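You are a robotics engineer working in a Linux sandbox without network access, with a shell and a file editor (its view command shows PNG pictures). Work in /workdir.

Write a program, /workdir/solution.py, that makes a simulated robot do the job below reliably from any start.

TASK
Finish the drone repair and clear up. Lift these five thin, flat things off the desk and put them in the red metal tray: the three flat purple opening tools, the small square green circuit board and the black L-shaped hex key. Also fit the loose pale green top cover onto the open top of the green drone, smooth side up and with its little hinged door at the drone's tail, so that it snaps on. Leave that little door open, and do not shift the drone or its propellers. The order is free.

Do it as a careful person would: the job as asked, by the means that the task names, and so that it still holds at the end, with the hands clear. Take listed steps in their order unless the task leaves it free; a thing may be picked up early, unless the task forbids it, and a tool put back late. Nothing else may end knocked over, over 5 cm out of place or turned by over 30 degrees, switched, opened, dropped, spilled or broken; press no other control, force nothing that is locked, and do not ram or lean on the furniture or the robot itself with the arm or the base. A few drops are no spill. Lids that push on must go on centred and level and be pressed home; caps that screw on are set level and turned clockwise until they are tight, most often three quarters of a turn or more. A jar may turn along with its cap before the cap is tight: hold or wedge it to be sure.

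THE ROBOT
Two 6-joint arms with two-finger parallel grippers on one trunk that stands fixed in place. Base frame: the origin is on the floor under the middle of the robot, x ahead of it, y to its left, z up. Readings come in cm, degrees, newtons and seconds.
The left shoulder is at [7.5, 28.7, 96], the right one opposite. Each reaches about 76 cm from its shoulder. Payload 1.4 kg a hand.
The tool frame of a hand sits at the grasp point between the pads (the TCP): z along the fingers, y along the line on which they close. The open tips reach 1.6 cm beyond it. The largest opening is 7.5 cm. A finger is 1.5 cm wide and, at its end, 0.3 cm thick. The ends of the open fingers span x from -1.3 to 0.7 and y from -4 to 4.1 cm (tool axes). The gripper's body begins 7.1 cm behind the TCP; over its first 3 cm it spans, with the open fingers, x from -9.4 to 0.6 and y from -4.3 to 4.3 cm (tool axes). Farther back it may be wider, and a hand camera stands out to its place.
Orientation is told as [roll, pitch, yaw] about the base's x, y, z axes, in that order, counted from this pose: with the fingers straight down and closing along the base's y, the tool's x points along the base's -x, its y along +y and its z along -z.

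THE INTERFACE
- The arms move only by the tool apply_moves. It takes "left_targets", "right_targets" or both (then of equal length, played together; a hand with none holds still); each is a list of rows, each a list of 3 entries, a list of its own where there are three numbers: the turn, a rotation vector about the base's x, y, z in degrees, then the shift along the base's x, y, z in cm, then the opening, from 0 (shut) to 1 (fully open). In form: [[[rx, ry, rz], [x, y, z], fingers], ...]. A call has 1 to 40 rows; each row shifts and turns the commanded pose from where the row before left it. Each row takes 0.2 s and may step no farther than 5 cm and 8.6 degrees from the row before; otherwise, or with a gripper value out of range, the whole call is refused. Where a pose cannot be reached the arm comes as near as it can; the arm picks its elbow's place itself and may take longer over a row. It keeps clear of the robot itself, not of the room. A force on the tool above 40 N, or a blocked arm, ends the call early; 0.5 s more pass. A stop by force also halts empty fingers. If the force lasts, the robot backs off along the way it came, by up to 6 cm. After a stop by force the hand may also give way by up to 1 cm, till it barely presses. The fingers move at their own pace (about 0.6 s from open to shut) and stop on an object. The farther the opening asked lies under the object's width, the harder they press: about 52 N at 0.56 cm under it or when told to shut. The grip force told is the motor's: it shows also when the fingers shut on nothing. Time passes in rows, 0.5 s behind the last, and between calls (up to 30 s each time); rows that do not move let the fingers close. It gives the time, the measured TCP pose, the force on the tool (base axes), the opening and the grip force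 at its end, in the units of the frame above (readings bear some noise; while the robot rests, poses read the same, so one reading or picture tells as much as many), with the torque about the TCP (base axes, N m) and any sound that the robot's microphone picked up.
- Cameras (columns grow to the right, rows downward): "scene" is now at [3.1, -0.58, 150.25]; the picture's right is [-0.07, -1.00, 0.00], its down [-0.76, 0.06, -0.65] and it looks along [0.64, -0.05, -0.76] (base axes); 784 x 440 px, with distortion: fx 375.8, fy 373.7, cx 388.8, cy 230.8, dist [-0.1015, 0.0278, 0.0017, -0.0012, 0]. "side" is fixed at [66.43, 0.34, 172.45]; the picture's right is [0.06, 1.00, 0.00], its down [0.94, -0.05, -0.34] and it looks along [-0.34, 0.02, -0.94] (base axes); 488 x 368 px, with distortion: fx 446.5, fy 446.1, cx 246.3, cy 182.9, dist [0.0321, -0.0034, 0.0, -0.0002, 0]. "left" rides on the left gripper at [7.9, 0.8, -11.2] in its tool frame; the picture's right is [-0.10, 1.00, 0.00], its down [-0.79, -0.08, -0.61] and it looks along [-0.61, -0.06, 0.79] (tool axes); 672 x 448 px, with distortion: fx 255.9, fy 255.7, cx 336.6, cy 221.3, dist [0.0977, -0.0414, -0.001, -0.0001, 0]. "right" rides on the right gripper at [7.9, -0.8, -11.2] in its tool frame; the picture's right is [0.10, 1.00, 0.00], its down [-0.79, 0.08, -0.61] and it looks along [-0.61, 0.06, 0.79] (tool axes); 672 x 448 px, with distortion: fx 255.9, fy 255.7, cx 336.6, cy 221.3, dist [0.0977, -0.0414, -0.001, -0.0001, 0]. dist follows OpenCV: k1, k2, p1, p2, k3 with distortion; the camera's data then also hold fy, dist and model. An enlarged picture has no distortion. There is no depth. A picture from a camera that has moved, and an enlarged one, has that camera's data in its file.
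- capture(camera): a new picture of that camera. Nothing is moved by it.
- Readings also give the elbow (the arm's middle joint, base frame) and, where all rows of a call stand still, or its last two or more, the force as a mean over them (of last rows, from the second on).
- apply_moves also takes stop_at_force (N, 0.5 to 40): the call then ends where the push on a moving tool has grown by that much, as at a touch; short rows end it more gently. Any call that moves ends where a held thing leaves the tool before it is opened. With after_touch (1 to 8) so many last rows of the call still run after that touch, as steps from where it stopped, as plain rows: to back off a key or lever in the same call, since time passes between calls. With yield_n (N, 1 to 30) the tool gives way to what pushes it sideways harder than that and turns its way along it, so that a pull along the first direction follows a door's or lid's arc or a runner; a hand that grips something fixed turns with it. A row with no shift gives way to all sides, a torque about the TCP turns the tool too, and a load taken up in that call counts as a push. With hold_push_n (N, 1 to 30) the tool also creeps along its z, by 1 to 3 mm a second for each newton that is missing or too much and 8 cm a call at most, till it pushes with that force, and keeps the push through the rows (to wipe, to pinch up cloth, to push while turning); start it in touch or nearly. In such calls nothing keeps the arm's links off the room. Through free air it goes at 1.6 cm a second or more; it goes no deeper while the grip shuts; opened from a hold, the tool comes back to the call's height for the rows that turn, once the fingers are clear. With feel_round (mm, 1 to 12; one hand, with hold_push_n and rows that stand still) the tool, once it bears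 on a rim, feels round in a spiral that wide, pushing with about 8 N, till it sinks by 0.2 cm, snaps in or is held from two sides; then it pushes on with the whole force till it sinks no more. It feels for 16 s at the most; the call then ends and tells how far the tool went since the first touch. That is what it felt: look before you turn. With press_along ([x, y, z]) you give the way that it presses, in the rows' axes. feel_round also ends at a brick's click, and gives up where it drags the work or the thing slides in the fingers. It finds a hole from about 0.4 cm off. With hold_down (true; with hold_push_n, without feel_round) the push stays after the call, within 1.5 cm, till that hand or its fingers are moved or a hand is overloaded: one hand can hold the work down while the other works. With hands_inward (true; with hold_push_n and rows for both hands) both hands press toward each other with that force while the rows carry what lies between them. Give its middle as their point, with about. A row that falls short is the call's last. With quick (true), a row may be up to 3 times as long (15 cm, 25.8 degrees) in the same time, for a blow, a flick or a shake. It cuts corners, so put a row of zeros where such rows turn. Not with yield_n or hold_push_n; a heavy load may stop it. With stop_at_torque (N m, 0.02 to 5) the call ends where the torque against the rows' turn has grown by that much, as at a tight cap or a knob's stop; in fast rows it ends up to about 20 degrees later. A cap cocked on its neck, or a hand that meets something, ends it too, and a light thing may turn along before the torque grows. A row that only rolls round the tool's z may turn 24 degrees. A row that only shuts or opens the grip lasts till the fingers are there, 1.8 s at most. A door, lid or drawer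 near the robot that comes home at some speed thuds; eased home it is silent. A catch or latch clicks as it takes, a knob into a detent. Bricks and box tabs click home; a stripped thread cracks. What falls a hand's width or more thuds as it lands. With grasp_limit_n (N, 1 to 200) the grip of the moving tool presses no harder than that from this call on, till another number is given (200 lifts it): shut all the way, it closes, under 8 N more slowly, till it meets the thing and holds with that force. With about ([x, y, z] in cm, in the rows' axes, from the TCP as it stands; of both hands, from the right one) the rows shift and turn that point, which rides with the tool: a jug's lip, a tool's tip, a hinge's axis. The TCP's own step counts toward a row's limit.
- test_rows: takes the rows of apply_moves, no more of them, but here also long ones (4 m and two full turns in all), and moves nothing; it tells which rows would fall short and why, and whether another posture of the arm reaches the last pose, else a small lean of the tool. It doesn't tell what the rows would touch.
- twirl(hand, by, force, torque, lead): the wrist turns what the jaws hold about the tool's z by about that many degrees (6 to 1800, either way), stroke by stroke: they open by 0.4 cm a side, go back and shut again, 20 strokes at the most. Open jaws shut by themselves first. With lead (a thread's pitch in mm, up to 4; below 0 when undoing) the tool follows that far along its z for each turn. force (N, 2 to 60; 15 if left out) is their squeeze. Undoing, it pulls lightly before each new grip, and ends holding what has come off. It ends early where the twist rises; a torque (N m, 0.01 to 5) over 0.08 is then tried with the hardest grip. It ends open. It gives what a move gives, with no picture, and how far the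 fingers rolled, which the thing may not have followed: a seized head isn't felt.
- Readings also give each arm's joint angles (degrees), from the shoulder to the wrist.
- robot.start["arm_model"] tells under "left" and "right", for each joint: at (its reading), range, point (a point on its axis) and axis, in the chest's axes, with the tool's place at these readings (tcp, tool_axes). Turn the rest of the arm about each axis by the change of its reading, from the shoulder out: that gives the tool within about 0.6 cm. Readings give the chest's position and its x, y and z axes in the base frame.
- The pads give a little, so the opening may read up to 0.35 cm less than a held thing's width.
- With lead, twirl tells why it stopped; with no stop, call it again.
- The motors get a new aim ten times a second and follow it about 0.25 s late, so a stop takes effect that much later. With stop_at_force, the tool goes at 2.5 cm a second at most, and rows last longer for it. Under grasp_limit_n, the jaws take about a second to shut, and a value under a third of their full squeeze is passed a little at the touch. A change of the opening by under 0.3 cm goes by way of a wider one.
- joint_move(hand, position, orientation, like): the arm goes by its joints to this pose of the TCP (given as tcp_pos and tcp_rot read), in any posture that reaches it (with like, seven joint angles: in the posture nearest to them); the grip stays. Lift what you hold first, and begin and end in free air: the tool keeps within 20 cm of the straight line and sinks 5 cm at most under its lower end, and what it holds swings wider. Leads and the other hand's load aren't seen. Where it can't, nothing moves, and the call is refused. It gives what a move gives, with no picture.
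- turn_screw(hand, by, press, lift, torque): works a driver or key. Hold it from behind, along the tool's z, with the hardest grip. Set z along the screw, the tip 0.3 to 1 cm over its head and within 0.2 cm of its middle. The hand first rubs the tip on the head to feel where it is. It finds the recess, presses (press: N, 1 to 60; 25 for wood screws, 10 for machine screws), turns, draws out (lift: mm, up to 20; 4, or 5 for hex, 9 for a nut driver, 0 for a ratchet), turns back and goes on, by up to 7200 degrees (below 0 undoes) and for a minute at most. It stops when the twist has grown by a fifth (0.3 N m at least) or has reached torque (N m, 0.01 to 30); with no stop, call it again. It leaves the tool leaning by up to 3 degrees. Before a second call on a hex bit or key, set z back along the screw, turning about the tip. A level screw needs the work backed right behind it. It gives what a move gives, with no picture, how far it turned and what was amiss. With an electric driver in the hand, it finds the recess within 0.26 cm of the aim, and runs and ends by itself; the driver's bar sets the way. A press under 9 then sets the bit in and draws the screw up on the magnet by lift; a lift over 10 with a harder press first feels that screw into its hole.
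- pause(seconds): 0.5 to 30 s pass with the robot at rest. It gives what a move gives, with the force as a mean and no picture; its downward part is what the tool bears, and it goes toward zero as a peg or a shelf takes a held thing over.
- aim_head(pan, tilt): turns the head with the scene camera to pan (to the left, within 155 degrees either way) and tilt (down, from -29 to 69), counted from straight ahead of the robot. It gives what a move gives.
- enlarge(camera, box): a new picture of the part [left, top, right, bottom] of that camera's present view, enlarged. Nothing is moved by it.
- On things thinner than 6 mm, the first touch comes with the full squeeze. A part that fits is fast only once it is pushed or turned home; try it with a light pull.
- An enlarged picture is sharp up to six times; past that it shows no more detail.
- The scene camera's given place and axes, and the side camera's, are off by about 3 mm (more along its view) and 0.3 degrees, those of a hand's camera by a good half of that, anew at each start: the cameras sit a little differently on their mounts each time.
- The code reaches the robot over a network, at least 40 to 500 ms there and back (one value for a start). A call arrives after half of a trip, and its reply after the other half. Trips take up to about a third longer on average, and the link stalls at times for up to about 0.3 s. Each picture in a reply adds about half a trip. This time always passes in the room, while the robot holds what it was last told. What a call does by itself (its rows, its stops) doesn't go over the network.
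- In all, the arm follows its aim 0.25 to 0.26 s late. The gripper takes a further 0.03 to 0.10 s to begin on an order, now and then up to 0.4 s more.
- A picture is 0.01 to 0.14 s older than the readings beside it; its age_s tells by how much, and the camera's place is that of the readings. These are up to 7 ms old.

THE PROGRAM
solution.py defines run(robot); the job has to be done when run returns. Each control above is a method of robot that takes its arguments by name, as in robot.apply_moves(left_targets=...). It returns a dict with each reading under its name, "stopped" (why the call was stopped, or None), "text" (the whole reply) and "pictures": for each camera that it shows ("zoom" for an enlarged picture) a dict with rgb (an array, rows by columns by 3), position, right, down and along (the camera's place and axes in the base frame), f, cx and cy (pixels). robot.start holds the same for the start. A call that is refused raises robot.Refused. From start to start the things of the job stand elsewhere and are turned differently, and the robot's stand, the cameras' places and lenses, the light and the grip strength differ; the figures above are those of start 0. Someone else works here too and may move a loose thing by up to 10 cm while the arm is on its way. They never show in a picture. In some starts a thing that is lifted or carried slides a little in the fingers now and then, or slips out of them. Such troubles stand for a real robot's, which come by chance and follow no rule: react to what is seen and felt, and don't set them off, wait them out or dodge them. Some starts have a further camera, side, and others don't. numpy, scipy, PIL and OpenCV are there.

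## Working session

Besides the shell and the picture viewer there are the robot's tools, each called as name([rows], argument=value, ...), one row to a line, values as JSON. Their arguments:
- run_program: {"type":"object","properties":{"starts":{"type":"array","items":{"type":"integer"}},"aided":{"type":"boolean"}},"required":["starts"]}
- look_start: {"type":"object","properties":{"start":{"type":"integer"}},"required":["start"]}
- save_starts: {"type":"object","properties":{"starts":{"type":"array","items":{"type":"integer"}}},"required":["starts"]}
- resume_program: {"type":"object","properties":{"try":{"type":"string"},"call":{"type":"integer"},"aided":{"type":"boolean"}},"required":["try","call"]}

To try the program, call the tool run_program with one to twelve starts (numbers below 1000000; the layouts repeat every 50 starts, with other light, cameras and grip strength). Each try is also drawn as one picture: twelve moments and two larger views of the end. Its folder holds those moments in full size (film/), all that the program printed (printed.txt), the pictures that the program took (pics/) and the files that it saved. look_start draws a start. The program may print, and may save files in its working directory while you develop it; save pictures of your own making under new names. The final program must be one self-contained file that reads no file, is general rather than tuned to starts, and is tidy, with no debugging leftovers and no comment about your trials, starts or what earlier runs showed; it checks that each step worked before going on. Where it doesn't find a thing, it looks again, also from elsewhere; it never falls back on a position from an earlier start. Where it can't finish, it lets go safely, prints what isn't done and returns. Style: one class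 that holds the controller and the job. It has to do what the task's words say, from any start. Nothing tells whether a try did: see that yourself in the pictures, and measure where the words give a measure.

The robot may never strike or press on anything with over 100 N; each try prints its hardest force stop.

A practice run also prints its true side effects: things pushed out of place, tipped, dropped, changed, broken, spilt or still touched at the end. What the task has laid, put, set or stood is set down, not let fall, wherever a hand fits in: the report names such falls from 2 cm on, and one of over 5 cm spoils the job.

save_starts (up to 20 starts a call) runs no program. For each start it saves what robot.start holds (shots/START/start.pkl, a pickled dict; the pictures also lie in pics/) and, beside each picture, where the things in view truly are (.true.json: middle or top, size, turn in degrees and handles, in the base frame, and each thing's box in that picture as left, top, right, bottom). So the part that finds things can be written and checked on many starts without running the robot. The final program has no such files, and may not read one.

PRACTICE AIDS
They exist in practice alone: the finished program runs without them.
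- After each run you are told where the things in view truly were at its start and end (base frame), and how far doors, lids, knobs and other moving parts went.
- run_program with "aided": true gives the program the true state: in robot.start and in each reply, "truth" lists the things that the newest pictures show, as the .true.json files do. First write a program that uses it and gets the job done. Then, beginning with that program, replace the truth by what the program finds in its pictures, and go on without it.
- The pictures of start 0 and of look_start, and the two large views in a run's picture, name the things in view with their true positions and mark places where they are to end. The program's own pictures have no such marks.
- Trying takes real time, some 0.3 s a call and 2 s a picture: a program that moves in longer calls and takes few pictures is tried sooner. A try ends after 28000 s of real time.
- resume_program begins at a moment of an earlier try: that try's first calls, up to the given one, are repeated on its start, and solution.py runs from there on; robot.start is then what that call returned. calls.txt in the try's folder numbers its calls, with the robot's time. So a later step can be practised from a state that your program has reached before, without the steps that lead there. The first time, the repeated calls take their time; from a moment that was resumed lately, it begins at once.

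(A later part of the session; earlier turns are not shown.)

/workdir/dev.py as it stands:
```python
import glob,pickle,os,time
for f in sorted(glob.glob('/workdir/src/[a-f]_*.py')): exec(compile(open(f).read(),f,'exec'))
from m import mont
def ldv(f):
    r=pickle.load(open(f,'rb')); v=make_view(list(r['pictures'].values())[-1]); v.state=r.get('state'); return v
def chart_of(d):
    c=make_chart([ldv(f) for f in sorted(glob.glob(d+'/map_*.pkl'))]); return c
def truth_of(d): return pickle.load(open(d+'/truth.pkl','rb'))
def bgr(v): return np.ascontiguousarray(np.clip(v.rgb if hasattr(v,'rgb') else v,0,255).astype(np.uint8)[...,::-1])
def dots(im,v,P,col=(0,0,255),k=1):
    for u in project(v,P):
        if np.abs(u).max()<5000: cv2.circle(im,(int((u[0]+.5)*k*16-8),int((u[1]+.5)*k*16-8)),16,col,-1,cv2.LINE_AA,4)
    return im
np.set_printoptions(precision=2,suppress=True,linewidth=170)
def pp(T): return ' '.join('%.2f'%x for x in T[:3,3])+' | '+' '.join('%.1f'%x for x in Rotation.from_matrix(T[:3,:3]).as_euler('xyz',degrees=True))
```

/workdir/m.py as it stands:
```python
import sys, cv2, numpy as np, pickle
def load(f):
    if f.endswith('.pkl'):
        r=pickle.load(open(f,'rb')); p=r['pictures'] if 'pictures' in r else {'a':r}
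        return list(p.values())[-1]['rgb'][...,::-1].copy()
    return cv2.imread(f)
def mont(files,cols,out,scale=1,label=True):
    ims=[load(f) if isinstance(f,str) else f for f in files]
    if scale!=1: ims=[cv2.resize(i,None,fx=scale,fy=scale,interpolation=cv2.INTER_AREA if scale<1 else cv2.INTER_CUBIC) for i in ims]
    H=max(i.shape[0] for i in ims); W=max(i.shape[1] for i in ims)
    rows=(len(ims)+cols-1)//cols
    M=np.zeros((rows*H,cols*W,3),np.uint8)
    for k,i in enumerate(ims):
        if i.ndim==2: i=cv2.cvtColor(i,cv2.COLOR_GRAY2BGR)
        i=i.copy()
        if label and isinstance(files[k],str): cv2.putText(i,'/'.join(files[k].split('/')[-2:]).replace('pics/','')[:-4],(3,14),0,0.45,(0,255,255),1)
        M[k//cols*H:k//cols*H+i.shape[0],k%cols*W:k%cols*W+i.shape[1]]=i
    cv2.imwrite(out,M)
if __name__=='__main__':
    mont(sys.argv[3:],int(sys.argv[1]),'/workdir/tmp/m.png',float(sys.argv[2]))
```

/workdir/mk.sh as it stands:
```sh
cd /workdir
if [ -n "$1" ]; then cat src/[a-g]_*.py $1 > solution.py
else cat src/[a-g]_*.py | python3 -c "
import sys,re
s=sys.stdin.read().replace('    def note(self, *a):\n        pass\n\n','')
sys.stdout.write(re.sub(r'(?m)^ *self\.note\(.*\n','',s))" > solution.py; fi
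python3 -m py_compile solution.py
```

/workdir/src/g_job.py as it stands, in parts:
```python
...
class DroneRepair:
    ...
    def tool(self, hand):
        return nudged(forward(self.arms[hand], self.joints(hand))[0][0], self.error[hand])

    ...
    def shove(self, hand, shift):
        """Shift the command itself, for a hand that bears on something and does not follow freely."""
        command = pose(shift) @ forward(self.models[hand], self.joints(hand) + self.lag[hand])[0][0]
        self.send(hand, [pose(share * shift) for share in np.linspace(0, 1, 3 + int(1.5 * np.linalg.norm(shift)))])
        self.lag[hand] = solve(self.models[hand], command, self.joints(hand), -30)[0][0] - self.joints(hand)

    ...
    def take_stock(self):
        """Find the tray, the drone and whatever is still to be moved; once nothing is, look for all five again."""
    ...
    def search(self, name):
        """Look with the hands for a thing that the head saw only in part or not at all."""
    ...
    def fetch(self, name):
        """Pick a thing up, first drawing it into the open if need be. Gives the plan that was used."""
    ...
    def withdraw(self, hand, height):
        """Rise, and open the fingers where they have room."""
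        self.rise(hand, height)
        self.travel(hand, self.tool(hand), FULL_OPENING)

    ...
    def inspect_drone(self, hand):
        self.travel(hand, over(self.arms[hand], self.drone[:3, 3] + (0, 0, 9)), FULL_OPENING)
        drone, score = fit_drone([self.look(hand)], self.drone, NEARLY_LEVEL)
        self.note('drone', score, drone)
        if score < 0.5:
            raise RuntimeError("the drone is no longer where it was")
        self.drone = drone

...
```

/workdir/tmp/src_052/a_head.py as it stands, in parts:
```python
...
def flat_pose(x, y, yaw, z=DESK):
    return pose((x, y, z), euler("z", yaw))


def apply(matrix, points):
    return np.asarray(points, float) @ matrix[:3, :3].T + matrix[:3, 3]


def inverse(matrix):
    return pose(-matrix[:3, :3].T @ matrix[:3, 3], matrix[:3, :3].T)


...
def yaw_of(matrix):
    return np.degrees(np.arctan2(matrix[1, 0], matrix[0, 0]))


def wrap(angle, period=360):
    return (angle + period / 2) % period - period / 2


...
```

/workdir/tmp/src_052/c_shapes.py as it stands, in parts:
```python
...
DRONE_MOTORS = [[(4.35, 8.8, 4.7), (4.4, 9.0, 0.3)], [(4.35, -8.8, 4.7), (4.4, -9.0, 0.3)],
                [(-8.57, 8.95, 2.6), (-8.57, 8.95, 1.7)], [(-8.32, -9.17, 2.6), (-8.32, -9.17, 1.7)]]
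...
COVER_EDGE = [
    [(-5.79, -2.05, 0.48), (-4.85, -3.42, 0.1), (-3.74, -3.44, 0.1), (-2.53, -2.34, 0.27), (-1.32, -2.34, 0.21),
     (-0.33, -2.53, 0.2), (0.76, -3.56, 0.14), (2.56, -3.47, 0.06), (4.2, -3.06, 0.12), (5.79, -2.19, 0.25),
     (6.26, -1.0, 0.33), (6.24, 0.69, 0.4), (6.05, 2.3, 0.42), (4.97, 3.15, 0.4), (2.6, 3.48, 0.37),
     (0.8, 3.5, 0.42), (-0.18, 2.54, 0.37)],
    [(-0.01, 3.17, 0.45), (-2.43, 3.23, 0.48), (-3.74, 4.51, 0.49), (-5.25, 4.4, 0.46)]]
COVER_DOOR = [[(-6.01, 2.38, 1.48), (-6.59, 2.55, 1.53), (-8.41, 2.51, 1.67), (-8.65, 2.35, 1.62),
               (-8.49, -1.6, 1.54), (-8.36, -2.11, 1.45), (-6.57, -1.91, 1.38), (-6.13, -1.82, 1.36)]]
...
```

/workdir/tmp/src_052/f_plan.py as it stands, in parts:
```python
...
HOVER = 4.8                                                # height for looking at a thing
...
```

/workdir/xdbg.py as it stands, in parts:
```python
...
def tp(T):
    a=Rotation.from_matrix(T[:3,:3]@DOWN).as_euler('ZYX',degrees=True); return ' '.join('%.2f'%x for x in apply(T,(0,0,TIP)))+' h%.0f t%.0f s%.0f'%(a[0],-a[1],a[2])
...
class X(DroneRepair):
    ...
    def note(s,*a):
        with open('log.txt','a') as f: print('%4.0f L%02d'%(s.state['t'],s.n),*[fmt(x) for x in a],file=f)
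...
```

```bash
cd /workdir && for r in 038_start34 049_start84; do echo == $r; grep -E "L[0-9]+ drone|plan cover|spot cover" runs/$r/log.txt | cut -c1-130 | head -12; done; sed -n 1,75p src/c_shapes.py
```

```text
== 038_start34
 449 L44 drone 0.99 [37.10 24.86 74.84 | 0.4 -0.1 -90.3]
 449 L44 plan cover left SLIDE 47.16 36.42 76.29 h93 t-0 s0 by [5.32 2.78 0.  ]
 461 L45 spot cover 0.80 [46.79 34.91 74.82 | 0.1 0.3 -87.8]
 468 L46 spot cover 0.75 [46.80 34.91 74.84 | 0.1 0.3 -87.8]
 482 L47 spot cover 0.90 [52.48 37.08 74.81 | -0.2 0.1 -88.8]
 490 L48 drone 0.95 [37.20 24.88 74.83 | 0.0 -0.4 -91.5]
 490 L48 plan cover left 52.86 38.28 75.00 h91 t-0 s0 op7.2 cost 1.0/3.2 -> 37.58 25.23 78.29 h88 t-3 s1
 498 L49 spot cover 0.92 [52.49 37.09 74.78 | 0.3 -0.1 -88.8]
 508 L50 spot cover 0.87 [52.48 37.09 74.84 | -0.6 0.0 -88.7]
== 049_start84
 410 L46 drone 0.94 [37.37 25.27 74.98 | 0.1 -0.0 -90.2]
 410 L46 plan cover left SLIDE 47.55 36.89 76.30 h93 t-0 s0 by [5.31 2.79 0.  ]
 420 L47 spot cover 0.80 [47.21 35.35 75.00 | 0.1 0.2 -87.7]
 425 L48 spot cover 0.78 [47.21 35.36 74.96 | 0.6 0.5 -87.6]
 437 L49 spot cover 0.90 [51.35 37.71 74.97 | -0.0 0.0 -103.8]
 445 L50 drone 0.95 [37.47 25.28 74.97 | 0.1 -0.1 -91.0]
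 445 L50 plan cover left SLIDE 52.02 38.78 75.00 h76 t-0 s0 by [-4.5   7.79  0.  ]
 454 L51 spot cover 0.89 [51.35 37.72 74.96 | 0.2 0.4 -103.7]
 462 L52 spot cover 0.80 [51.35 37.72 74.95 | -0.5 -0.2 -103.7]
 478 L53 spot cover 0.98 [46.64 43.25 74.96 | -0.0 0.0 -116.1]
 485 L54 drone 0.94 [37.46 25.28 74.98 | 0.1 -0.1 -90.8]
 485 L54 plan cover left 47.67 44.44 75.06 h64 t10 s0 op7.2 cost 1.1/3.3 -> 37.81 25.90 78.34 h89 t7 s1

# ---------------------------------------------------------------- shapes
# The drone and its cover are described with x toward the nose, y to the left and z above the desk.

DRONE_RIM = [
    [(-6.01, -3.26, 2.7), (-4.48, -3.34, 2.8), (-3.47, -2.32, 3.11), (0.42, -2.35, 3.12)],
    [(2.9, -3.14, 3.36), (4.14, -2.99, 3.51), (5.37, -2.84, 3.51), (6.05, -2.47, 3.5), (6.71, -1.8, 3.55),
     (6.81, -1.14, 3.54), (6.9, 1.0, 3.55), (6.67, 1.94, 3.58), (6.04, 2.64, 3.57), (5.47, 2.96, 3.57),
     (4.18, 3.16, 3.48), (2.93, 3.33, 3.33)],
    [(0.39, 2.6, 3.11), (-1.37, 2.31, 3.11), (-3.38, 2.27, 3.11), (-4.44, 3.33, 2.83), (-5.78, 3.24, 2.74)],
    [(-5.46, 1.92, 3.29), (-5.51, -1.78, 3.31)]]
DRONE_ARMS = [[(2.1, 3.3, 3.1), (4.2, 8.4, 3.5)], [(2.1, -3.3, 3.1), (4.2, -8.4, 3.5)],
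              [(-4.7, 3.9, 1.6), (-8.4, 8.8, 1.7)], [(-4.5, -3.9, 1.6), (-8.2, -8.9, 1.7)]]
DRONE_MOTORS = [[(4.35, 8.8, 4.7), (4.4, 9.0, 0.3)], [(4.35, -8.8, 4.7), (4.4, -9.0, 0.3)],
                [(-8.57, 8.95, 2.6), (-8.57, 8.95, 1.7)], [(-8.32, -9.17, 2.6), (-8.32, -9.17, 1.7)]]
DRONE_BLADES = [[(4.5, 9.2, 5.1), (1.5, 4.8, 5.0)], [(4.7, 8.3, 5.3), (1.1, 4.1, 5.2)],
                [(4.3, -8.6, 5.2), (9.3, -8.0, 5.1)], [(4.9, -9.3, 5.2), (4.8, -14.5, 5.1)],
                [(-8.0, 9.2, 3.1), (-7.6, 3.7, 3.0)], [(-8.7, 8.6, 3.1), (-10.7, 3.9, 3.1)],
                [(-8.4, -9.0, 3.1), (-3.0, -9.6, 3.0)], [(-8.0, -9.9, 3.1), (-9.2, -15.0, 3.0)]]
COVER_EDGE = [
    [(-5.79, -2.05, 0.48), (-4.85, -3.42, 0.1), (-3.74, -3.44, 0.1), (-2.53, -2.34, 0.27), (-1.32, -2.34, 0.21),
     (-0.33, -2.53, 0.2), (0.76, -3.56, 0.14), (2.56, -3.47, 0.06), (4.2, -3.06, 0.12), (5.79, -2.19, 0.25),
     (6.26, -1.0, 0.33), (6.24, 0.69, 0.4), (6.05, 2.3, 0.42), (4.97, 3.15, 0.4), (2.6, 3.48, 0.37),
     (0.8, 3.5, 0.42), (-0.18, 2.54, 0.37)],
    [(-0.01, 3.17, 0.45), (-2.43, 3.23, 0.48), (-3.74, 4.51, 0.49), (-5.25, 4.4, 0.46)]]
COVER_DOOR = [[(-6.01, 2.38, 1.48), (-6.59, 2.55, 1.53), (-8.41, 2.51, 1.67), (-8.65, 2.35, 1.62),
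               (-8.49, -1.6, 1.54), (-8.36, -2.11, 1.45), (-6.57, -1.91, 1.38), (-6.13, -1.82, 1.36)]]
COVER_OUTLINE = COVER_EDGE + COVER_DOOR
COVER_FROM_TAIL = [                           # its silhouette as seen from low behind
    [(-5.75, -2.14, 0.47), (-4.84, -3.45, 0.1), (-3.29, -3.22, 0.6), (-1.47, -2.28, 0.63), (-0.47, -2.48, 0.3),
     (0.83, -3.59, 0.14), (3.17, -3.28, 0.38), (4.96, -2.66, 0.59), (5.73, -1.42, 1.04), (6.28, 1.61, 0.97),
     (5.66, 2.91, 0.74), (4.06, 3.24, 0.52), (2.38, 3.48, 0.37), (0.9, 3.54, 0.42), (0.28, 3.08, 0.44)],
    [(-0.15, 3.16, 0.44), (-2.3, 3.24, 0.44), (-3.51, 4.53, 0.53), (-5.15, 4.45, 0.43)],
    [(-7.66, 2.53, 1.53), (-8.24, 2.62, 1.59), (-8.59, 2.3, 1.33), (-8.62, 0.15, 1.29), (-8.45, -1.89, 1.24),
     (-8.12, -2.08, 1.51), (-6.69, -1.93, 1.4)]]
TRAY_HALF = np.array([6.15, 4.94])            # to the middle of the rim
TRAY_HEIGHT = 3.35
TRAY_FLOOR = 0.2
TRAY_RIM = [[(a * x, a * y, TRAY_HEIGHT) for x, y in side] for a in (1, -1)
            for side in (((TRAY_HALF[0], -4), (TRAY_HALF[0], 4)), ((5.2, TRAY_HALF[1]), (-5.2, TRAY_HALF[1])))]


def trace(lines, step=0.25):
    """Points along polylines, and the direction of the line at each."""
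    points, directions = [], []
    for line in lines:
        line = np.array(line, float)
        for start, span in zip(line, np.diff(line, axis=0)):
            length = np.linalg.norm(span)
            count = max(1, round(length / step))
            points += [start + span * (i + 0.5) / count for i in range(count)]
            directions += [span / length] * count
    return np.array(points), np.array(directions)


def slab(xs, ys, zs, step=0.5):
    """Points that fill a box."""
    axes = [np.linspace(low, high, 1 + int(np.ceil((high - low) / step))) for low, high in (xs, ys, zs)]
    return np.stack(np.meshgrid(*axes, indexing="ij"), -1).reshape(-1, 3)


def colours(rgb, on_red=False):
    """Masks of the colours that matter, in a picture balanced to the wood. The tray dims them."""
    r, g, b = np.moveaxis(np.log(cv2.GaussianBlur(rgb, (0, 0), 1.0).clip(0) + 5), -1, 0)
    dark = (np.maximum(r, g) < 4.0) & (g - r > -0.4)
    thin = cv2.morphologyEx(b - r, cv2.MORPH_TOPHAT, np.ones((11, 11), np.uint8))
    return {"steel": (thin > 0.1) & (g < 4.5) & (g - r > -0.7) & (b - g < 0.1),
            "pale": (g - r > 0.02) & (g - r < 0.24) & (b - g < -0.1) & (g > 4.0),
            "green": (g - r > -0.03) & (b - g < -0.02) & (on_red | (g > 3.5)),
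            "purple": (r - g > 0.13) & (b - g > 0.1 * (r - g)) & (r > (3.2 if on_red else 3.5)),
            "red": (g - r < -0.55) & (b - g < 0.08) & (r > 3.4),
            "blue": (b - r > 0.3) & (g > r),
            "wood": (np.abs(g - r + 0.2) < 0.1) & (np.abs(b - g + 0.3) < 0.12) & (r > 4.2),
            "grey": dark | (np.abs(g - r) < 0.17) & (np.abs(b - g) < 0.19),
            "dark": dark}
```

```bash
cd /workdir && sed -n 75,263p src/c_shapes.py; cat xdbg.py; cat x18.py
```

```text
            "dark": dark}


def greenness(rgb):
    return rgb[..., 1] - 0.82 * rgb[..., 0]


def whiteness(rgb):
    return 0.5 * np.ascontiguousarray(rgb[..., 2])


def best_match(top, layers, yaws, radius):
    """The flat pose at which points agree best with colour masks; layers are (colour, points, weight)."""
    height = top.pose[2, 3] - top.lens[0, 0] * top.cell
    half = int(radius / top.cell)
    best = (-np.inf, None)
    for yaw in yaws:
        kernels = {colour: np.zeros((2 * half + 1, 2 * half + 1), np.float32) for colour, _, _ in layers}
        for colour, points, weight in layers:
            cells = np.round(half - (points @ euler("z", yaw).T)[:, :2] / top.cell).astype(int)
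            np.add.at(kernels[colour], (cells[:, 0], cells[:, 1]), weight / len(cells))
        score = sum(cv2.filter2D(top.masks[colour], -1, kernel, borderType=cv2.BORDER_CONSTANT)
                    for colour, kernel in kernels.items())
        _, value, _, pixel = cv2.minMaxLoc(score)
        if value > best[0]:
            best = (value, flat_pose(*to_world(top, [pixel], height)[0, :2], yaw))
    return best


def colour_masks(view, centre, radius, height, shrink=3):
    """Soft colour masks of a part of the desk as seen from above, in cells of shrink mm."""
    fine = patch([view], centre, radius, 0.1, DESK + height)
    seen = cv2.erode(np.uint8(fine.seen), np.ones((3, 3), np.uint8)) > 0
    masks = {colour: cv2.GaussianBlur((mask & seen).astype(np.float32), (0, 0), 0.55 * shrink + 0.3)
             for colour, mask in dict(colours(fine.rgb, view.on_red), seen=seen).items()}
    return SimpleNamespace(masks={colour: mask[::shrink, ::shrink].copy() for colour, mask in masks.items()},
                           lens=fine.lens / [[shrink], [shrink], [1]], dist=fine.dist, pose=fine.pose,
                           cell=0.1 * shrink)


def better(*fits):
    """Of pairs of a pose and its score, the best."""
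    return max(fits, key=lambda fit: fit[1])


def find_line(view, image, points, directions, reach, ridge):
    """Where a ridge or a falling edge crosses each point's normal: pixel, normal in 1/cm, strength."""
    pixels = project(view, points)
    along = project(view, points + 0.05 * directions) - pixels
    along /= np.linalg.norm(along, axis=1, keepdims=True) + 1e-9
    normal = np.c_[-along[:, 1], along[:, 0]]
    scale = view.lens[0, 0] / apply(inverse(view.pose), points)[:, 2:]
    steps = np.arange(-reach - 0.1, reach + 0.105, 0.01)
    across = pixels[:, None] + (normal * scale)[:, None] * steps[:, None]
    profile = np.mean([sample(image, across + (side * along * scale)[:, None]) for side in (-0.06, 0, 0.06)], 0)
    if ridge:
        response = -40 * gaussian_filter1d(profile, 4, order=2, mode="nearest")
    else:
        response = -7.5 * gaussian_filter1d(profile, 3, order=1, mode="nearest")
    response = np.nan_to_num(response)[:, 10:-10]
    peak, strength = response.argmax(1), response.max(1)
    strength[(peak == 0) | (peak == response.shape[1] - 1) | np.isnan(profile).any(1)] = 0
    return pixels + normal * scale * steps[10:-10][peak, None], normal / scale, strength


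def fit_lines(views, lines, feature, ridge, guess, stiffness, reaches=(0.5, 0.3, 0.15, 0.1), all_round=True):
    """Fit the pose of polylines to the views. Also gives the share of them that the pictures bear out."""
    model, model_directions = trace(lines)
    images = [feature(view.rgb) if view.hidden is None else np.where(view.hidden, np.float32("nan"), feature(view.rgb))
              for view in views]
    step = np.zeros(6)
    for reach in reaches:
        now = nudged(guess, step)
        points, directions = apply(now, model), model_directions @ now[:3, :3].T
        found, expected = [], 0
        for view, image in zip(views, images):
            pixels, normals, strength = find_line(view, image, points, directions, reach, ridge)
            sight = view.pose[:3, 3] - points
            facing = np.sum(np.cross(directions, now[:3, 2]) * sight, 1) / np.linalg.norm(sight, axis=1)
            shown = (all_round | (facing > -0.35)) & ~np.isnan(sample(image, project(view, points)))
            use = shown & (strength > 3)
            found.append((view, model[use], pixels[use], normals[use]))
            expected += shown.sum()

        def misses(trial):
            moved = nudged(guess, trial)
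            return np.concatenate([np.sum((project(view, apply(moved, part)) - pixels) * normals, 1)
                                   for view, part, pixels, normals in found])

        def cost(trial):
            soft = max(0.025, reach / 5)
            miss = misses(trial) / soft
            return np.r_[soft * np.sign(miss) * np.sqrt(np.log1p(miss ** 2)), trial * stiffness]

        step = least_squares(cost, step, max_nfev=15).x
    return nudged(guess, step), np.sum(np.abs(misses(step)) < 0.6 * reaches[-1]) / max(expected, 40)


ON_DESK = np.array([0.01, 0.01, 2, 0.3, 0.3, 0.002])       # stiffness of a fit, per cm and per degree
NEARLY_LEVEL = np.array([0.01, 0.01, 0.1, 0.02, 0.02, 0.002])
ANY_SLANT = np.array([0.01, 0.01, 0.01, 0.002, 0.002, 0.002])


def fit_drone(views, guess, stiffness=ON_DESK, **more):
    return fit_lines(views, DRONE_RIM, greenness, True, guess, stiffness, **more)


def fit_cover(views, guess, stiffness=ON_DESK, **more):
    ahead, side, up = apply(inverse(guess), views[0].pose[:3, 3])
    from_tail = -ahead > max(1.3 * up, 3 * abs(side))
    lines = COVER_FROM_TAIL if from_tail else COVER_OUTLINE
    return fit_lines(views, lines, greenness, False, guess, stiffness, all_round=from_tail, **more)


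def find_drone(view, centre, radius):
    top = colour_masks(view, centre, radius, 3.0)
    inside = slab((-4.5, 5.5), (-1.5, 1.5), (0, 0))
    beside = np.r_[slab((-2.5, 0), (4.5, 7), (0, 0)), slab((-2.5, 0), (-7, -4.5), (0, 0)),
                   slab((9, 10), (-3, 3), (0, 0))]
    layers = [("pale", trace(DRONE_RIM + DRONE_ARMS)[0], 1), ("pale", np.r_[inside, beside], -1),
              ("dark", inside, 0.4)]
    guess = best_match(top, layers, range(0, 360, 4), 13)[1]
    return better(*[fit_drone([view], guess @ flat_pose(0, 0, yaw, 0)) for yaw in (0, -3, 3, 180)])


def arms_shown(view, drone):
    """The share of the drone's arms in view that are seen where its pose puts them."""
    pixels = project(view, apply(drone, trace(DRONE_ARMS, 0.1)[0]))
    pale = sample(np.where(view.hidden, np.float32("nan"), np.float32(colours(view.rgb)["green"])), pixels)
    return np.nansum(pale) / max(np.isfinite(pale).sum(), 30)


def cover_layers():
    points, directions = trace(COVER_OUTLINE)
    outward = np.cross(directions, (0, 0, 1))
    return [("pale", np.r_[points - 0.4 * outward, slab((-7, 5), (-1.5, 1.5), (1, 1))], 1),
            ("pale", points + 0.6 * outward, -1)]


def fit_fallen_cover(views, guess):
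    """Fit the cover at whatever slant it lies: first by its colour, then by its edge."""
    layers, masks = cover_layers(), []
    for view in views:
        blur = 0.3 * view.lens[0, 0] / np.linalg.norm((view.pose - guess)[:3, 3])
        masks.append(cv2.GaussianBlur(np.where(view.hidden, np.float32(0.5), colours(view.rgb)["pale"]), (0, 0), blur))

    def placed(step):
        return guess @ nudged(np.eye(4), step * (1, 1, 1, 10, 10, 10))

    def misfit(step):
        return -sum(weight * np.nan_to_num(sample(mask, project(view, apply(placed(step), points))), nan=0.5).mean()
                    for view, mask in zip(views, masks) for _, points, weight in layers)

    steps = [minimize(misfit, np.r_[0, 0, 0, slant, 0], method="Powell", options={"xtol": 0.05, "ftol": 0.003}).x
             for slant in ((0, 0), (0, 2.5), (0, -2.5), (2.5, 0), (-2.5, 0))]
    return better(*[fit_lines(views, COVER_OUTLINE, greenness, False, placed(step), ANY_SLANT, all_round=False)
                    for step in [np.zeros(6)] + steps])


def find_cover(view, centre, radius, height=0.0, fit=fit_cover):
    top = colour_masks(view, centre, radius, height + 0.5)
    score, guess = best_match(top, cover_layers(), range(0, 360, 5), 11)
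    found, share = fit([view], raised(guess, height))
    return found, share * (score > 0.5)


def fit_tray(view, guess, finest=0.1):
    return fit_lines([view], TRAY_RIM, whiteness, True, guess, ON_DESK, (0.9, 0.5, 0.2, finest))


def follow_tray(view, tray):
    """Fit the tray where it was, unless it has clearly moved: from low down, edges behind it pass for its far rim."""
    near = fit_lines([view], TRAY_RIM, whiteness, True, tray, ON_DESK * (10, 10, 1, 1, 1, 1), (0.2, 0.1))
    moved = fit_tray(view, tray)
    return moved if moved[1] > near[1] + 0.2 else near


def find_tray(view, centre, radius):
    top = colour_masks(view, centre, radius, TRAY_HEIGHT)
    rim = trace(TRAY_RIM)[0]
    layers = [("red", np.r_[rim * 0.88, slab((-5, 5), (-4, 4), (0, 0), 1.0)], 1), ("red", rim, -0.6),
              ("red", rim * 1.6, -0.3)]
    score, guess = best_match(top, layers, range(0, 180, 4), 13)
    found, share = fit_tray(view, guess, 0.2)              # the map's scale is good to a few per cent only
    if share < 0.9:                                        # shadows along its walls can pass for the rim
        steps = product((-2.4, -1.2, 0, 1.2, 2.4), (-1.2, 0, 1.2), [0], [0], [0], (0, 90))
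        found, share = better(*[fit_tray(view, nudged(guess, np.array(step)), 0.2) for step in steps])
    return found, share * (score > 0.3)



import pickle, time
np.set_printoptions(precision=2,suppress=True,linewidth=170)
def pp(T): return ' '.join('%.2f'%x for x in T[:3,3])+' | '+' '.join('%.1f'%x for x in Rotation.from_matrix(T[:3,:3]).as_euler('xyz',degrees=True))
def tp(T):
    a=Rotation.from_matrix(T[:3,:3]@DOWN).as_euler('ZYX',degrees=True); return ' '.join('%.2f'%x for x in apply(T,(0,0,TIP)))+' h%.0f t%.0f s%.0f'%(a[0],-a[1],a[2])
def fmt(x):
    if isinstance(x,np.ndarray) and x.shape==(4,4): return '['+pp(x)+']'
    if isinstance(x,SimpleNamespace):
        if x.shift is not None: return 'SLIDE '+tp(x.tool)+' by '+str(x.shift)
        if not hasattr(x,'end'): return tp(x.tool)
        return '%s op%.1f cost %.1f/%.1f -> %s'%(tp(x.tool),x.opening,x.cost,x.total,tp(x.end))
    if isinstance(x,(float,np.floating)): return '%.2f'%x
    return str(x)
class X(DroneRepair):
    n=0
    def save(s,name,v):
        w=SimpleNamespace(**{k:x for k,x in vars(v).items() if k!='grain'}); w.rgb=v.rgb.clip(0,255).astype(np.uint8); pickle.dump(w,open(name+'.v','wb'))
    def note(s,*a):
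        with open('log.txt','a') as f: print('%4.0f L%02d'%(s.state['t'],s.n),*[fmt(x) for x in a],file=f)
    def survey(s):
        super().survey(); s.save('chart%02d'%s.n,s.chart)
    def look(s,h):
        before=s.tool(h); s.n+=1
        v=super().look(h); v.tool=s.tool(h); v.joints=s.joints(h); v.before=before; v.held=s.held and dict(vars(s.held)); v.tray=s.tray; v.drone=s.drone; v.loose=dict(s.loose); v.width=s.width(h); v.hand=h
        s.save('l%02d'%s.n,v); return v
    def send(s,h,*a,**k):
        try: super().send(h,*a,**k)
        finally:
            if s.state.get('heard') or s.state['stopped']: s.note('EVENT',s.state.get('heard'),s.state['stopped'],tp(s.tool(h)))
def run(robot):
    t=time.process_time(); s=X(robot); s.run(); print('snapped',s.snapped,'t',s.state['t'],'cpu %.0f'%(time.process_time()-t))
def _drag(s,h,shift):
    a=s.tool(h); d=DroneRepair.drag(s,h,shift); s.note('drag',shift,d,tp(a),'->',tp(s.tool(h)),'lag',s.lag[h]); return d
X.drag=_drag
def _line(s,h,goal,*a,**k):
    try: DroneRepair.line(s,h,goal,*a,**k)
    except RuntimeError as e:
        if 'short' in str(e): s.note('SHORT',goal,s.tool(h),s.joints(h),s.state['text'][:600])
        raise
X.line=_line


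def run(robot):
    s=X(robot); s.take_stock(); name='cover'; hand='left'
    def tr(tag):
        r=robot.capture(camera='scene'); T={x['name']:x for x in r['truth']}
        r=robot.capture(camera='left'); T.update({x['name']:x for x in r['truth']})
        print(tag,[(n[:12],T[n]['centre'],T[n].get('yaw',T[n].get('now')),T[n].get('tilt')) for n in ('camera drone','drone top cover','rear right motor') if n in T],tp(s.tool(hand)))
    s.inspect_drone(hand); place=s.loose[name]
    o=pinch_options(name,place,s.arms[hand],ceilings(s.relief(name)),s.edge,[])[0]
    plan=changed(o,place=place)
    tr('start')
    s.travel(hand,raised(o.tool,HOVER),FULL_OPENING); s.spot(hand,name); s.grip(hand,o.opening); s.lower(hand,s.aim(name,plan),2); s.spot(hand,name)
    goal=s.aim(name,plan); s.settle(hand,raised(goal,1))
    s.line(hand,raised(goal,-0.1),0.5,touch=True); tr('down')
    s.grip(hand,5.7); tr('caged')
    d=apply(s.drone,(-8.32,-9.17,0))-apply(s.drone,(4.4,9,0)); d/=np.linalg.norm(d); print(d)
    for k in range(1,6):
        s.line(hand,pose(d*1.2*k)@raised(goal,-0.1),0.5,touch=True); s.look(hand); tr('drag L%d'%s.n)
```

```bash
cd /workdir && cat t43.py | head -30; cat sv.py; cat > t70.py <<'E'
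from sv import *
L=pickle.load(open('tmp/layouts.pkl','rb'))
print(type(L), list(L[0].keys()) if isinstance(L[0],dict) else vars(L[0]).keys())
E
python3 t70.py
```

```text
# offline planner over layouts: t43.py [cover|all] N...
import sys,time,os; os.environ['OMP_NUM_THREADS']=os.environ['OPENBLAS_NUM_THREADS']='1'
exec(open('/workdir/solution.py').read())
L=pickle.load(open('tmp/layouts.pkl','rb'))
def setup(i):
    st=pickle.load(open(f'/workdir/shots/{i}/start.pkl','rb'))
    s=X(SimpleNamespace(start=st)); s.note=s.get_bearings=lambda *a: None
    vars(s).update(L[i]); s.loose=dict(s.loose); return s
if __name__=='__main__':
  for i in [int(a) for a in sys.argv[2:]] or range(40):
    s=setup(i); t=time.time()
    if sys.argv[1]=='cover':
        s.loose={'cover':s.loose['cover']}
    s.failures.update({n:9 for n in THINGS if n not in s.loose or sys.argv[1]=='flat' and n=='cover'})
    while name:=s.next_thing():
        s.failures[name]=9
        try:
            p=s.plan(name); n=0
            while p.shift is not None and n<3:
                print(i,'  ',name,p.hand,fmt(p)); n+=1
                s.holds[name].append(p.hold); s.loose[name]=pose(p.shift)@s.loose[name]; p=s.plan(name)
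            if p.shift is None and name!='cover': s.stowed[name]=inverse(s.tray)@p.end@p.hold
            if n or name=='cover' or p.total>8 or p.hand=='left': print(i,name,p.hand,fmt(p), 'cpu %.0f'%(time.time()-t))
        except RuntimeError as e: print(i,'XXXX',e)
        s.loose.pop(name)
from dev import *
import sys
def lv(f):
    v=pickle.load(open(f,'rb')); v.rgb=v.rgb.astype(np.float32); v.on_red=False; return v
if __name__=='__main__':
    ims=[]
    for f in sys.argv[3:]:
        im=bgr(lv(f)); cv2.putText(im,os.path.basename(f),(3,14),0,0.5,(0,255,255)); ims.append(im)
    mont(ims,int(sys.argv[1]),'tmp/m.png',float(sys.argv[2]))Traceback (most recent call last):
  File "/workdir/t70.py", line 2, in <module>
    L=pickle.load(open('tmp/layouts.pkl','rb'))
                  ~~~~^^^^^^^^^^^^^^^^^^^^^^^^
FileNotFoundError: [Errno 2] No such file or directory: 'tmp/layouts.pkl'
```

```bash
cd /workdir && ls tmp | head -30; ls shots | head -50 | tr '\n' ' '; cat dev.py; grep -l layouts.pkl *.py; df -h . | tail -1; ls runs | cut -c1-3 | uniq | tr '\n' ' '
```

```text
a.txt
b.txt
c.png
chart0.v
chart1.v
chart10.v
chart11.v
chart12.v
chart13.v
chart14.v
chart15.v
chart16.v
chart17.v
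chart18.v
chart19.v
chart2.v
chart20.v
chart21.v
chart22.v
chart23.v
chart24.v
chart25.v
chart26.v
chart27.v
chart28.v
chart3.v
chart4.v
chart5.v
chart6.v
chart7.v
0 1 10 11 12 13 14 15 16 17 18 19 2 20 21 22 23 24 25 26 27 28 29 3 30 31 32 33 34 35 36 37 38 39 4 5 6 7 8 9 import glob,pickle,os,time
for f in sorted(glob.glob('/workdir/src/[a-f]_*.py')): exec(compile(open(f).read(),f,'exec'))
from m import mont
def ldv(f):
    r=pickle.load(open(f,'rb')); v=make_view(list(r['pictures'].values())[-1]); v.state=r.get('state'); return v
def chart_of(d):
    c=make_chart([ldv(f) for f in sorted(glob.glob(d+'/map_*.pkl'))]); return c
def truth_of(d): return pickle.load(open(d+'/truth.pkl','rb'))
def bgr(v): return np.ascontiguousarray(np.clip(v.rgb if hasattr(v,'rgb') else v,0,255).astype(np.uint8)[...,::-1])
def dots(im,v,P,col=(0,0,255),k=1):
    for u in project(v,P):
        if np.abs(u).max()<5000: cv2.circle(im,(int((u[0]+.5)*k*16-8),int((u[1]+.5)*k*16-8)),16,col,-1,cv2.LINE_AA,4)
    return im
np.set_printoptions(precision=2,suppress=True,linewidth=170)
def pp(T): return ' '.join('%.2f'%x for x in T[:3,3])+' | '+' '.join('%.1f'%x for x in Rotation.from_matrix(T[:3,:3]).as_euler('xyz',degrees=True))
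t41.py
t42.py
t43.py
t70.py
/dev/vda        252G   22G   61G  27% /
003 004 005 006 007 008 009 010 011 012 013 014 015 016 017 018 019 020 021 022 023 024 025 026 027 028 029 030 031 032 033 034 035 036 037 038 039 040 041 042 043 044 045 046 047 048 049 050 051 052 053 
```

```bash
cd /workdir && cat > t70.py <<'E'
# rear feet in the cover's frame, for each layout
from sv import *
import re
seen={}
for f in sorted(glob.glob('runs/0[3-5]*/log.txt')):
    n=int(re.search(r'start(\d+)',f).group(1))%50; t=open(f).read()
    g=lambda w:re.search(r'stock %s ([\d.]+) \[(\S+) (\S+) \S+ \| \S+ \S+ (\S+)\]'%w,t)
    if g('drone') and g('cover'):
        seen[n]=[flat_pose(*map(float,g(w).groups()[1:])) for w in ('drone','cover')]
print(len(seen))
poly=np.float32(COVER_EDGE[0]+COVER_EDGE[1]+COVER_DOOR[0])[:,:2].copy()
for n,(d,c) in sorted(seen.items()):
    feet=apply(inverse(c)@d,np.array(DRONE_MOTORS)[:,1])
    dep=[cv2.pointPolygonTest(poly,(float(x),float(y)),True) for x,y,_ in feet]; k=int(np.argmax(dep))
    if dep[k]>-1.6:
        diag=feet[k]-feet[3-k]
        print(n,'foot',k,feet[k][:2],'depth %.2f'%dep[k],'diag %.0f'%np.degrees(np.arctan2(diag[1],diag[0])),'drone yaw %.0f'%yaw_of(d))
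E
python3 t70.py; grep -n "" runs/053_start134/calls.txt | awk 'NR<3 || (NR>205 && NR<262)' | cut -c1-90
```

```text
40
4 foot 0 [ 6.29 -3.16] depth -1.09 diag 153 drone yaw 10
6 foot 3 [ 4.52 -3.39] depth -0.45 diag -159 drone yaw -122
7 foot 3 [5.72 0.08] depth 0.53 diag 163 drone yaw -160
9 foot 2 [4.55 3.93] depth -0.71 diag 140 drone yaw -74
12 foot 0 [ 7.17 -2.16] depth -1.27 diag 138 drone yaw -4
14 foot 3 [ 3.06 -4.92] depth -1.53 diag -173 drone yaw -136
16 foot 2 [6.39 1.41] depth -0.23 diag 154 drone yaw -60
17 foot 2 [ 5.94 -0.29] depth 0.32 diag 130 drone yaw -84
20 foot 3 [4.05 0.37] depth 2.20 diag 144 drone yaw -178
24 foot 0 [7.31 1.59] depth -1.17 diag 163 drone yaw 21
28 foot 0 [7.32 3.06] depth -1.48 diag 132 drone yaw -10
34 foot 2 [ 1.53 -0.94] depth 2.43 diag 123 drone yaw -90
35 foot 2 [6.13 0.56] depth 0.11 diag 124 drone yaw -90
1:1 4.0 s apply_moves
2:2 7.4 s apply_moves
206:206 296.8 s capture
207:207 298.5 s apply_moves
208:208 299.7 s apply_moves
209:209 301.9 s apply_moves
210:210 301.9 s capture
211:211 303.7 s apply_moves
212:212 305.3 s apply_moves
213:213 306.2 s apply_moves
214:214 308.8 s apply_moves
215:215 309.8 s apply_moves
216:216 311.6 s apply_moves
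217:217 312.9 s apply_moves
218:218 312.9 s capture
219:219 315.0 s apply_moves
220:220 318.6 s apply_moves
221:221 318.6 s capture
222:222 322.9 s apply_moves
223:223 322.9 s capture
224:224 324.1 s apply_moves
225:225 325.3 s apply_moves
226:226 327.4 s apply_moves
227:227 328.6 s apply_moves
228:228 329.8 s apply_moves
229:229 329.9 s capture
230:230 331.4 s apply_moves
231:231 332.6 s apply_moves
232:232 333.8 s apply_moves
233:233 336.0 s apply_moves
234:234 337.8 s apply_moves
235:235 337.9 s capture
236:236 340.1 s apply_moves
237:237 341.6 s apply_moves
238:238 341.6 s capture
239:239 343.5 s apply_moves
240:240 346.6 s apply_moves
241:241 346.7 s capture
242:242 348.3 s apply_moves
243:243 349.9 s apply_moves
244:244 351.2 s apply_moves
245:245 351.3 s capture
246:246 353.0 s apply_moves
247:247 354.0 s apply_moves
248:248 355.0 s apply_moves
249:249 356.0 s apply_moves
250:250 356.9 s apply_moves
251:251 357.9 s apply_moves
252:252 358.9 s apply_moves
253:253 359.9 s apply_moves
254:254 360.9 s apply_moves
255:255 362.6 s apply_moves
256:256 364.1 s apply_moves
257:257 369.6 s apply_moves
258:258 369.7 s capture
259:259 373.1 s apply_moves
260:260 374.1 s aim_head
261:261 374.2 s capture
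```

```bash
cd /workdir && cp -r src tmp/src_053 && cat > x21.py <<'E'


def run(robot):
    s=X(robot); s.take_stock(); name='cover'; hand='left'; first={}
    def tr(tag):
        r=robot.capture(camera='left'); T={x['name']:x for x in r['truth']}
        out=[]
        for n in ('camera drone','drone top cover'):
            if n in T:
                v=np.r_[T[n]['centre'],T[n].get('yaw',0),T[n].get('tilt',0) or 0]; first.setdefault(n,v); d=v-first[n]; d[3]=wrap(d[3],180); out.append(n[-5:]+str(d.round(1)))
        s.note('TRUE',tag,*out,tp(s.tool(hand)),s.state['left_force'])
    def drag(h,shift):
        n=int(np.linalg.norm(shift)); start=s.tool(h)[:3,3]; tr('down')
        for k in range(n+1):
            if ((s.tool(h)[:3,3]-start)@shift)<shift@shift-0.4*np.linalg.norm(shift):
                s.shove(h,shift/n); tr(k)
        return (s.tool(h)[:3,3]-start)*(1,1,0)
    s.drag=drag
    def pinch(*a): raise KeyError
    s.pinch=pinch
    s.inspect_drone(hand); tr('start')
    try: s.fetch('cover')
    except (KeyError,RuntimeError) as e: print(repr(e))
    s.withdraw(hand,HOVER); s.inspect_drone(hand); tr('end')
E
cat xdbg.py x21.py > tmp/x.py && sh mk.sh tmp/x.py
```

```text
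(no output)
```

run_program(starts=[134,184], aided=true)

```text
start 134: the program ran to its end; ended at 113 s after 82 calls; force stops 0; side effects: none; picture: runs/054_start134/film.png
truly, at the start (base frame, cm): hex key middle [38.3, -8.5, 75.2], turned -140.0 degrees; red battery tray top [48.6, 4.0, 75.2], turned -93.0 degrees; wide opening wedge middle [51.4, -7.4, 75.2], turned -82.0 degrees; pry tool middle [53.5, -15.3, 75.2], turned 108.0 degrees; steel case opener middle [47.9, -22.1, 75.2], turned 72.0 degrees; spare motor board middle [38.4, -34.4, 75.1], turned 91.0 degrees; camera drone middle [37.2, 25.3, 77.0], turned 177.0 degrees; front right first propeller blade middle [29.0, 18.6, 80.1], turned to 0.1 degrees (shut 0.0, open 360.0); front right second propeller blade middle [25.4, 20.6, 80.1], turned to -0.2 degrees (shut 0.0, open 360.0); front right motor middle [28.5, 21.1, 79.5], turned to 0.0 degrees (shut 0.0, open 360.0); front right drone arm middle [29.9, 21.6, 78.1], turned to 0.0 degrees (shut 0.0, open 100.0); drone camera middle [37.5, 18.8, 77.1], turned to 0.0 degrees (shut 0.0, open -85.0); front left second propeller blade middle [43.4, 22.3, 80.3], turned to -0.2 degrees (shut 0.0, open 360.0); front left first propeller blade middle [44.4, 22.2, 80.0], turned to -0.1 degrees (shut 0.0, open 360.0); front left motor middle [46.1, 20.8, 79.6], turned to 0.0 degrees (shut 0.0, open 360.0); front left drone arm middle [44.8, 21.4, 78.2], turned to 0.0 degrees (shut 0.0, open 100.0)
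truly, at the end (base frame, cm): hex key middle [38.3, -8.5, 75.2], turned -140.0 degrees; red battery tray top [48.6, 4.0, 75.2], turned -93.0 degrees; wide opening wedge middle [51.4, -7.4, 75.2], turned -82.0 degrees; pry tool middle [53.5, -15.3, 75.2], turned 108.0 degrees; steel case opener middle [47.9, -22.1, 75.2], turned 72.0 degrees; spare motor board middle [38.4, -34.4, 75.1], turned 91.0 degrees; camera drone middle [37.3, 25.8, 77.0], turned -175.0 degrees; front left second propeller blade middle [43.9, 23.7, 80.2], turned to -1.2 degrees (shut 0.0, open 360.0); front left first propeller blade middle [44.9, 23.7, 80.0], turned to -0.7 degrees (shut 0.0, open 360.0); drone camera middle [38.5, 19.4, 77.1], turned to 0.1 degrees (shut 0.0, open -85.0); screw of the front right first propeller blade middle [29.5, 20.4, 80.2], turned -178.0 degrees; front left drone arm middle [45.4, 22.9, 78.1], turned to 0.0 degrees (shut 0.0, open 100.0); front right drone arm middle [30.6, 21.1, 78.1], turned to 0.0 degrees (shut 0.0, open 100.0); front left motor middle [46.8, 22.6, 79.5], turned to 0.0 degrees (shut 0.0, open 360.0); front right motor middle [29.3, 20.4, 79.5], turned to -0.0 degrees (shut 0.0, open 360.0); screw of the front right second propeller blade middle [28.9, 19.7, 80.2], turned -178.0 degrees
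truly, parts that move: front right first propeller blade turns from 0 (shut) to 360 (open) degrees: 0.1 at the start, 0.1 to 0.1 on the way, 0.1 at the end; front right second propeller blade turns from 0 (shut) to 360 (open) degrees: -0.2 at the start, -0.2 to -0.2 on the way, -0.2 at the end; front right motor turns from 0 (shut) to 360 (open) degrees: 0 at the start, 0 to 0 on the way, -0 at the end; front right drone arm turns from 0 (shut) to 100 (open) degrees: 0 at the start, 0 to 0 on the way, 0 at the end; drone camera turns from 0 (shut) to -85 (open) degrees: 0 at the start, 0 to 0.1 on the way, 0.1 at the end; front left second propeller blade turns from 0 (shut) to 360 (open) degrees: -0.2 at the start, -1.2 to -0.2 on the way, -1.2 at the end; front left first propeller blade turns from 0 (shut) to 360 (open) degrees: -0.1 at the start, -0.7 to -0.1 on the way, -0.7 at the end; front left motor turns from 0 (shut) to 360 (open) degrees: 0 at the start, 0 to 0 on the way, 0 at the end
KeyError()

start 184: the program ran to its end; ended at 92 s after 67 calls; force stops 0; side effects: none; picture: runs/054_start184/film.png
truly, at the start (base frame, cm): hex key middle [38.3, -8.5, 75.2], turned -140.0 degrees; red battery tray top [48.6, 4.0, 75.2], turned -93.0 degrees; wide opening wedge middle [51.4, -7.5, 75.2], turned -82.0 degrees; pry tool middle [53.5, -15.3, 75.2], turned 108.0 degrees; steel case opener middle [47.9, -22.1, 75.2], turned 72.0 degrees; spare motor board middle [38.4, -34.4, 75.1], turned 91.0 degrees; camera drone middle [37.3, 25.3, 77.0], turned 177.0 degrees; front right first propeller blade middle [29.0, 18.6, 80.1], turned to 0.1 degrees (shut 0.0, open 360.0); front right motor middle [28.5, 21.1, 79.5], turned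 to 0.0 degrees (shut 0.0, open 360.0); front right second propeller blade middle [25.4, 20.6, 80.1], turned to -0.2 degrees (shut 0.0, open 360.0); front right drone arm middle [29.9, 21.6, 78.1], turned to 0.0 degrees (shut 0.0, open 100.0); drone camera middle [37.5, 18.8, 77.1], turned to 0.0 degrees (shut 0.0, open -85.0); front left second propeller blade middle [43.4, 22.3, 80.3], turned to -0.2 degrees (shut 0.0, open 360.0); front left first propeller blade middle [44.4, 22.2, 80.0], turned to -0.1 degrees (shut 0.0, open 360.0); front left motor middle [46.1, 20.8, 79.6], turned to 0.0 degrees (shut 0.0, open 360.0); front left drone arm middle [44.8, 21.4, 78.2], turned to 0.0 degrees (shut 0.0, open 100.0)
truly, at the end (base frame, cm): hex key middle [38.3, -8.5, 75.2], turned -140.0 degrees; red battery tray top [48.6, 4.0, 75.2], turned -93.0 degrees; wide opening wedge middle [51.4, -7.5, 75.2], turned -82.0 degrees; pry tool middle [53.5, -15.3, 75.2], turned 108.0 degrees; steel case opener middle [47.9, -22.1, 75.2], turned 72.0 degrees; spare motor board middle [38.4, -34.4, 75.1], turned 91.0 degrees; camera drone middle [37.3, 25.3, 77.0], turned 176.0 degrees; front left second propeller blade middle [43.5, 22.2, 80.2], turned to -0.5 degrees (shut 0.0, open 360.0); front left first propeller blade middle [44.4, 22.0, 80.0], turned to -0.3 degrees (shut 0.0, open 360.0); drone camera middle [37.4, 18.8, 77.1], turned to 0.0 degrees (shut 0.0, open -85.0); front left drone arm middle [44.8, 21.2, 78.1], turned to 0.0 degrees (shut 0.0, open 100.0); front left motor middle [46.1, 20.6, 79.5], turned to 0.0 degrees (shut 0.0, open 360.0); screw of the front right first propeller blade middle [28.7, 21.3, 80.2], turned 172.0 degrees; front right drone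 arm middle [29.9, 21.8, 78.1], turned to 0.0 degrees (shut 0.0, open 100.0); front right motor middle [28.5, 21.3, 79.5], turned to -0.0 degrees (shut 0.0, open 360.0); screw of the front right second propeller blade middle [28.0, 20.7, 80.2], turned 172.0 degrees
truly, parts that move: front right first propeller blade turns from 0 (shut) to 360 (open) degrees: 0.1 at the start, 0.1 to 0.1 on the way, 0.1 at the end; front right motor turns from 0 (shut) to 360 (open) degrees: 0 at the start, 0 to 0 on the way, -0 at the end; front right second propeller blade turns from 0 (shut) to 360 (open) degrees: -0.2 at the start, -0.2 to -0.2 on the way, -0.2 at the end; front right drone arm turns from 0 (shut) to 100 (open) degrees: 0 at the start, 0 to 0 on the way, 0 at the end; drone camera turns from 0 (shut) to -85 (open) degrees: 0 at the start, 0 to 0 on the way, 0 at the end; front left second propeller blade turns from 0 (shut) to 360 (open) degrees: -0.2 at the start, -0.5 to -0.2 on the way, -0.5 at the end; front left first propeller blade turns from 0 (shut) to 360 (open) degrees: -0.1 at the start, -0.3 to -0.1 on the way, -0.3 at the end; front left motor turns from 0 (shut) to 360 (open) degrees: 0 at the start, 0 to 0 on the way, 0 at the end
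KeyError()
```

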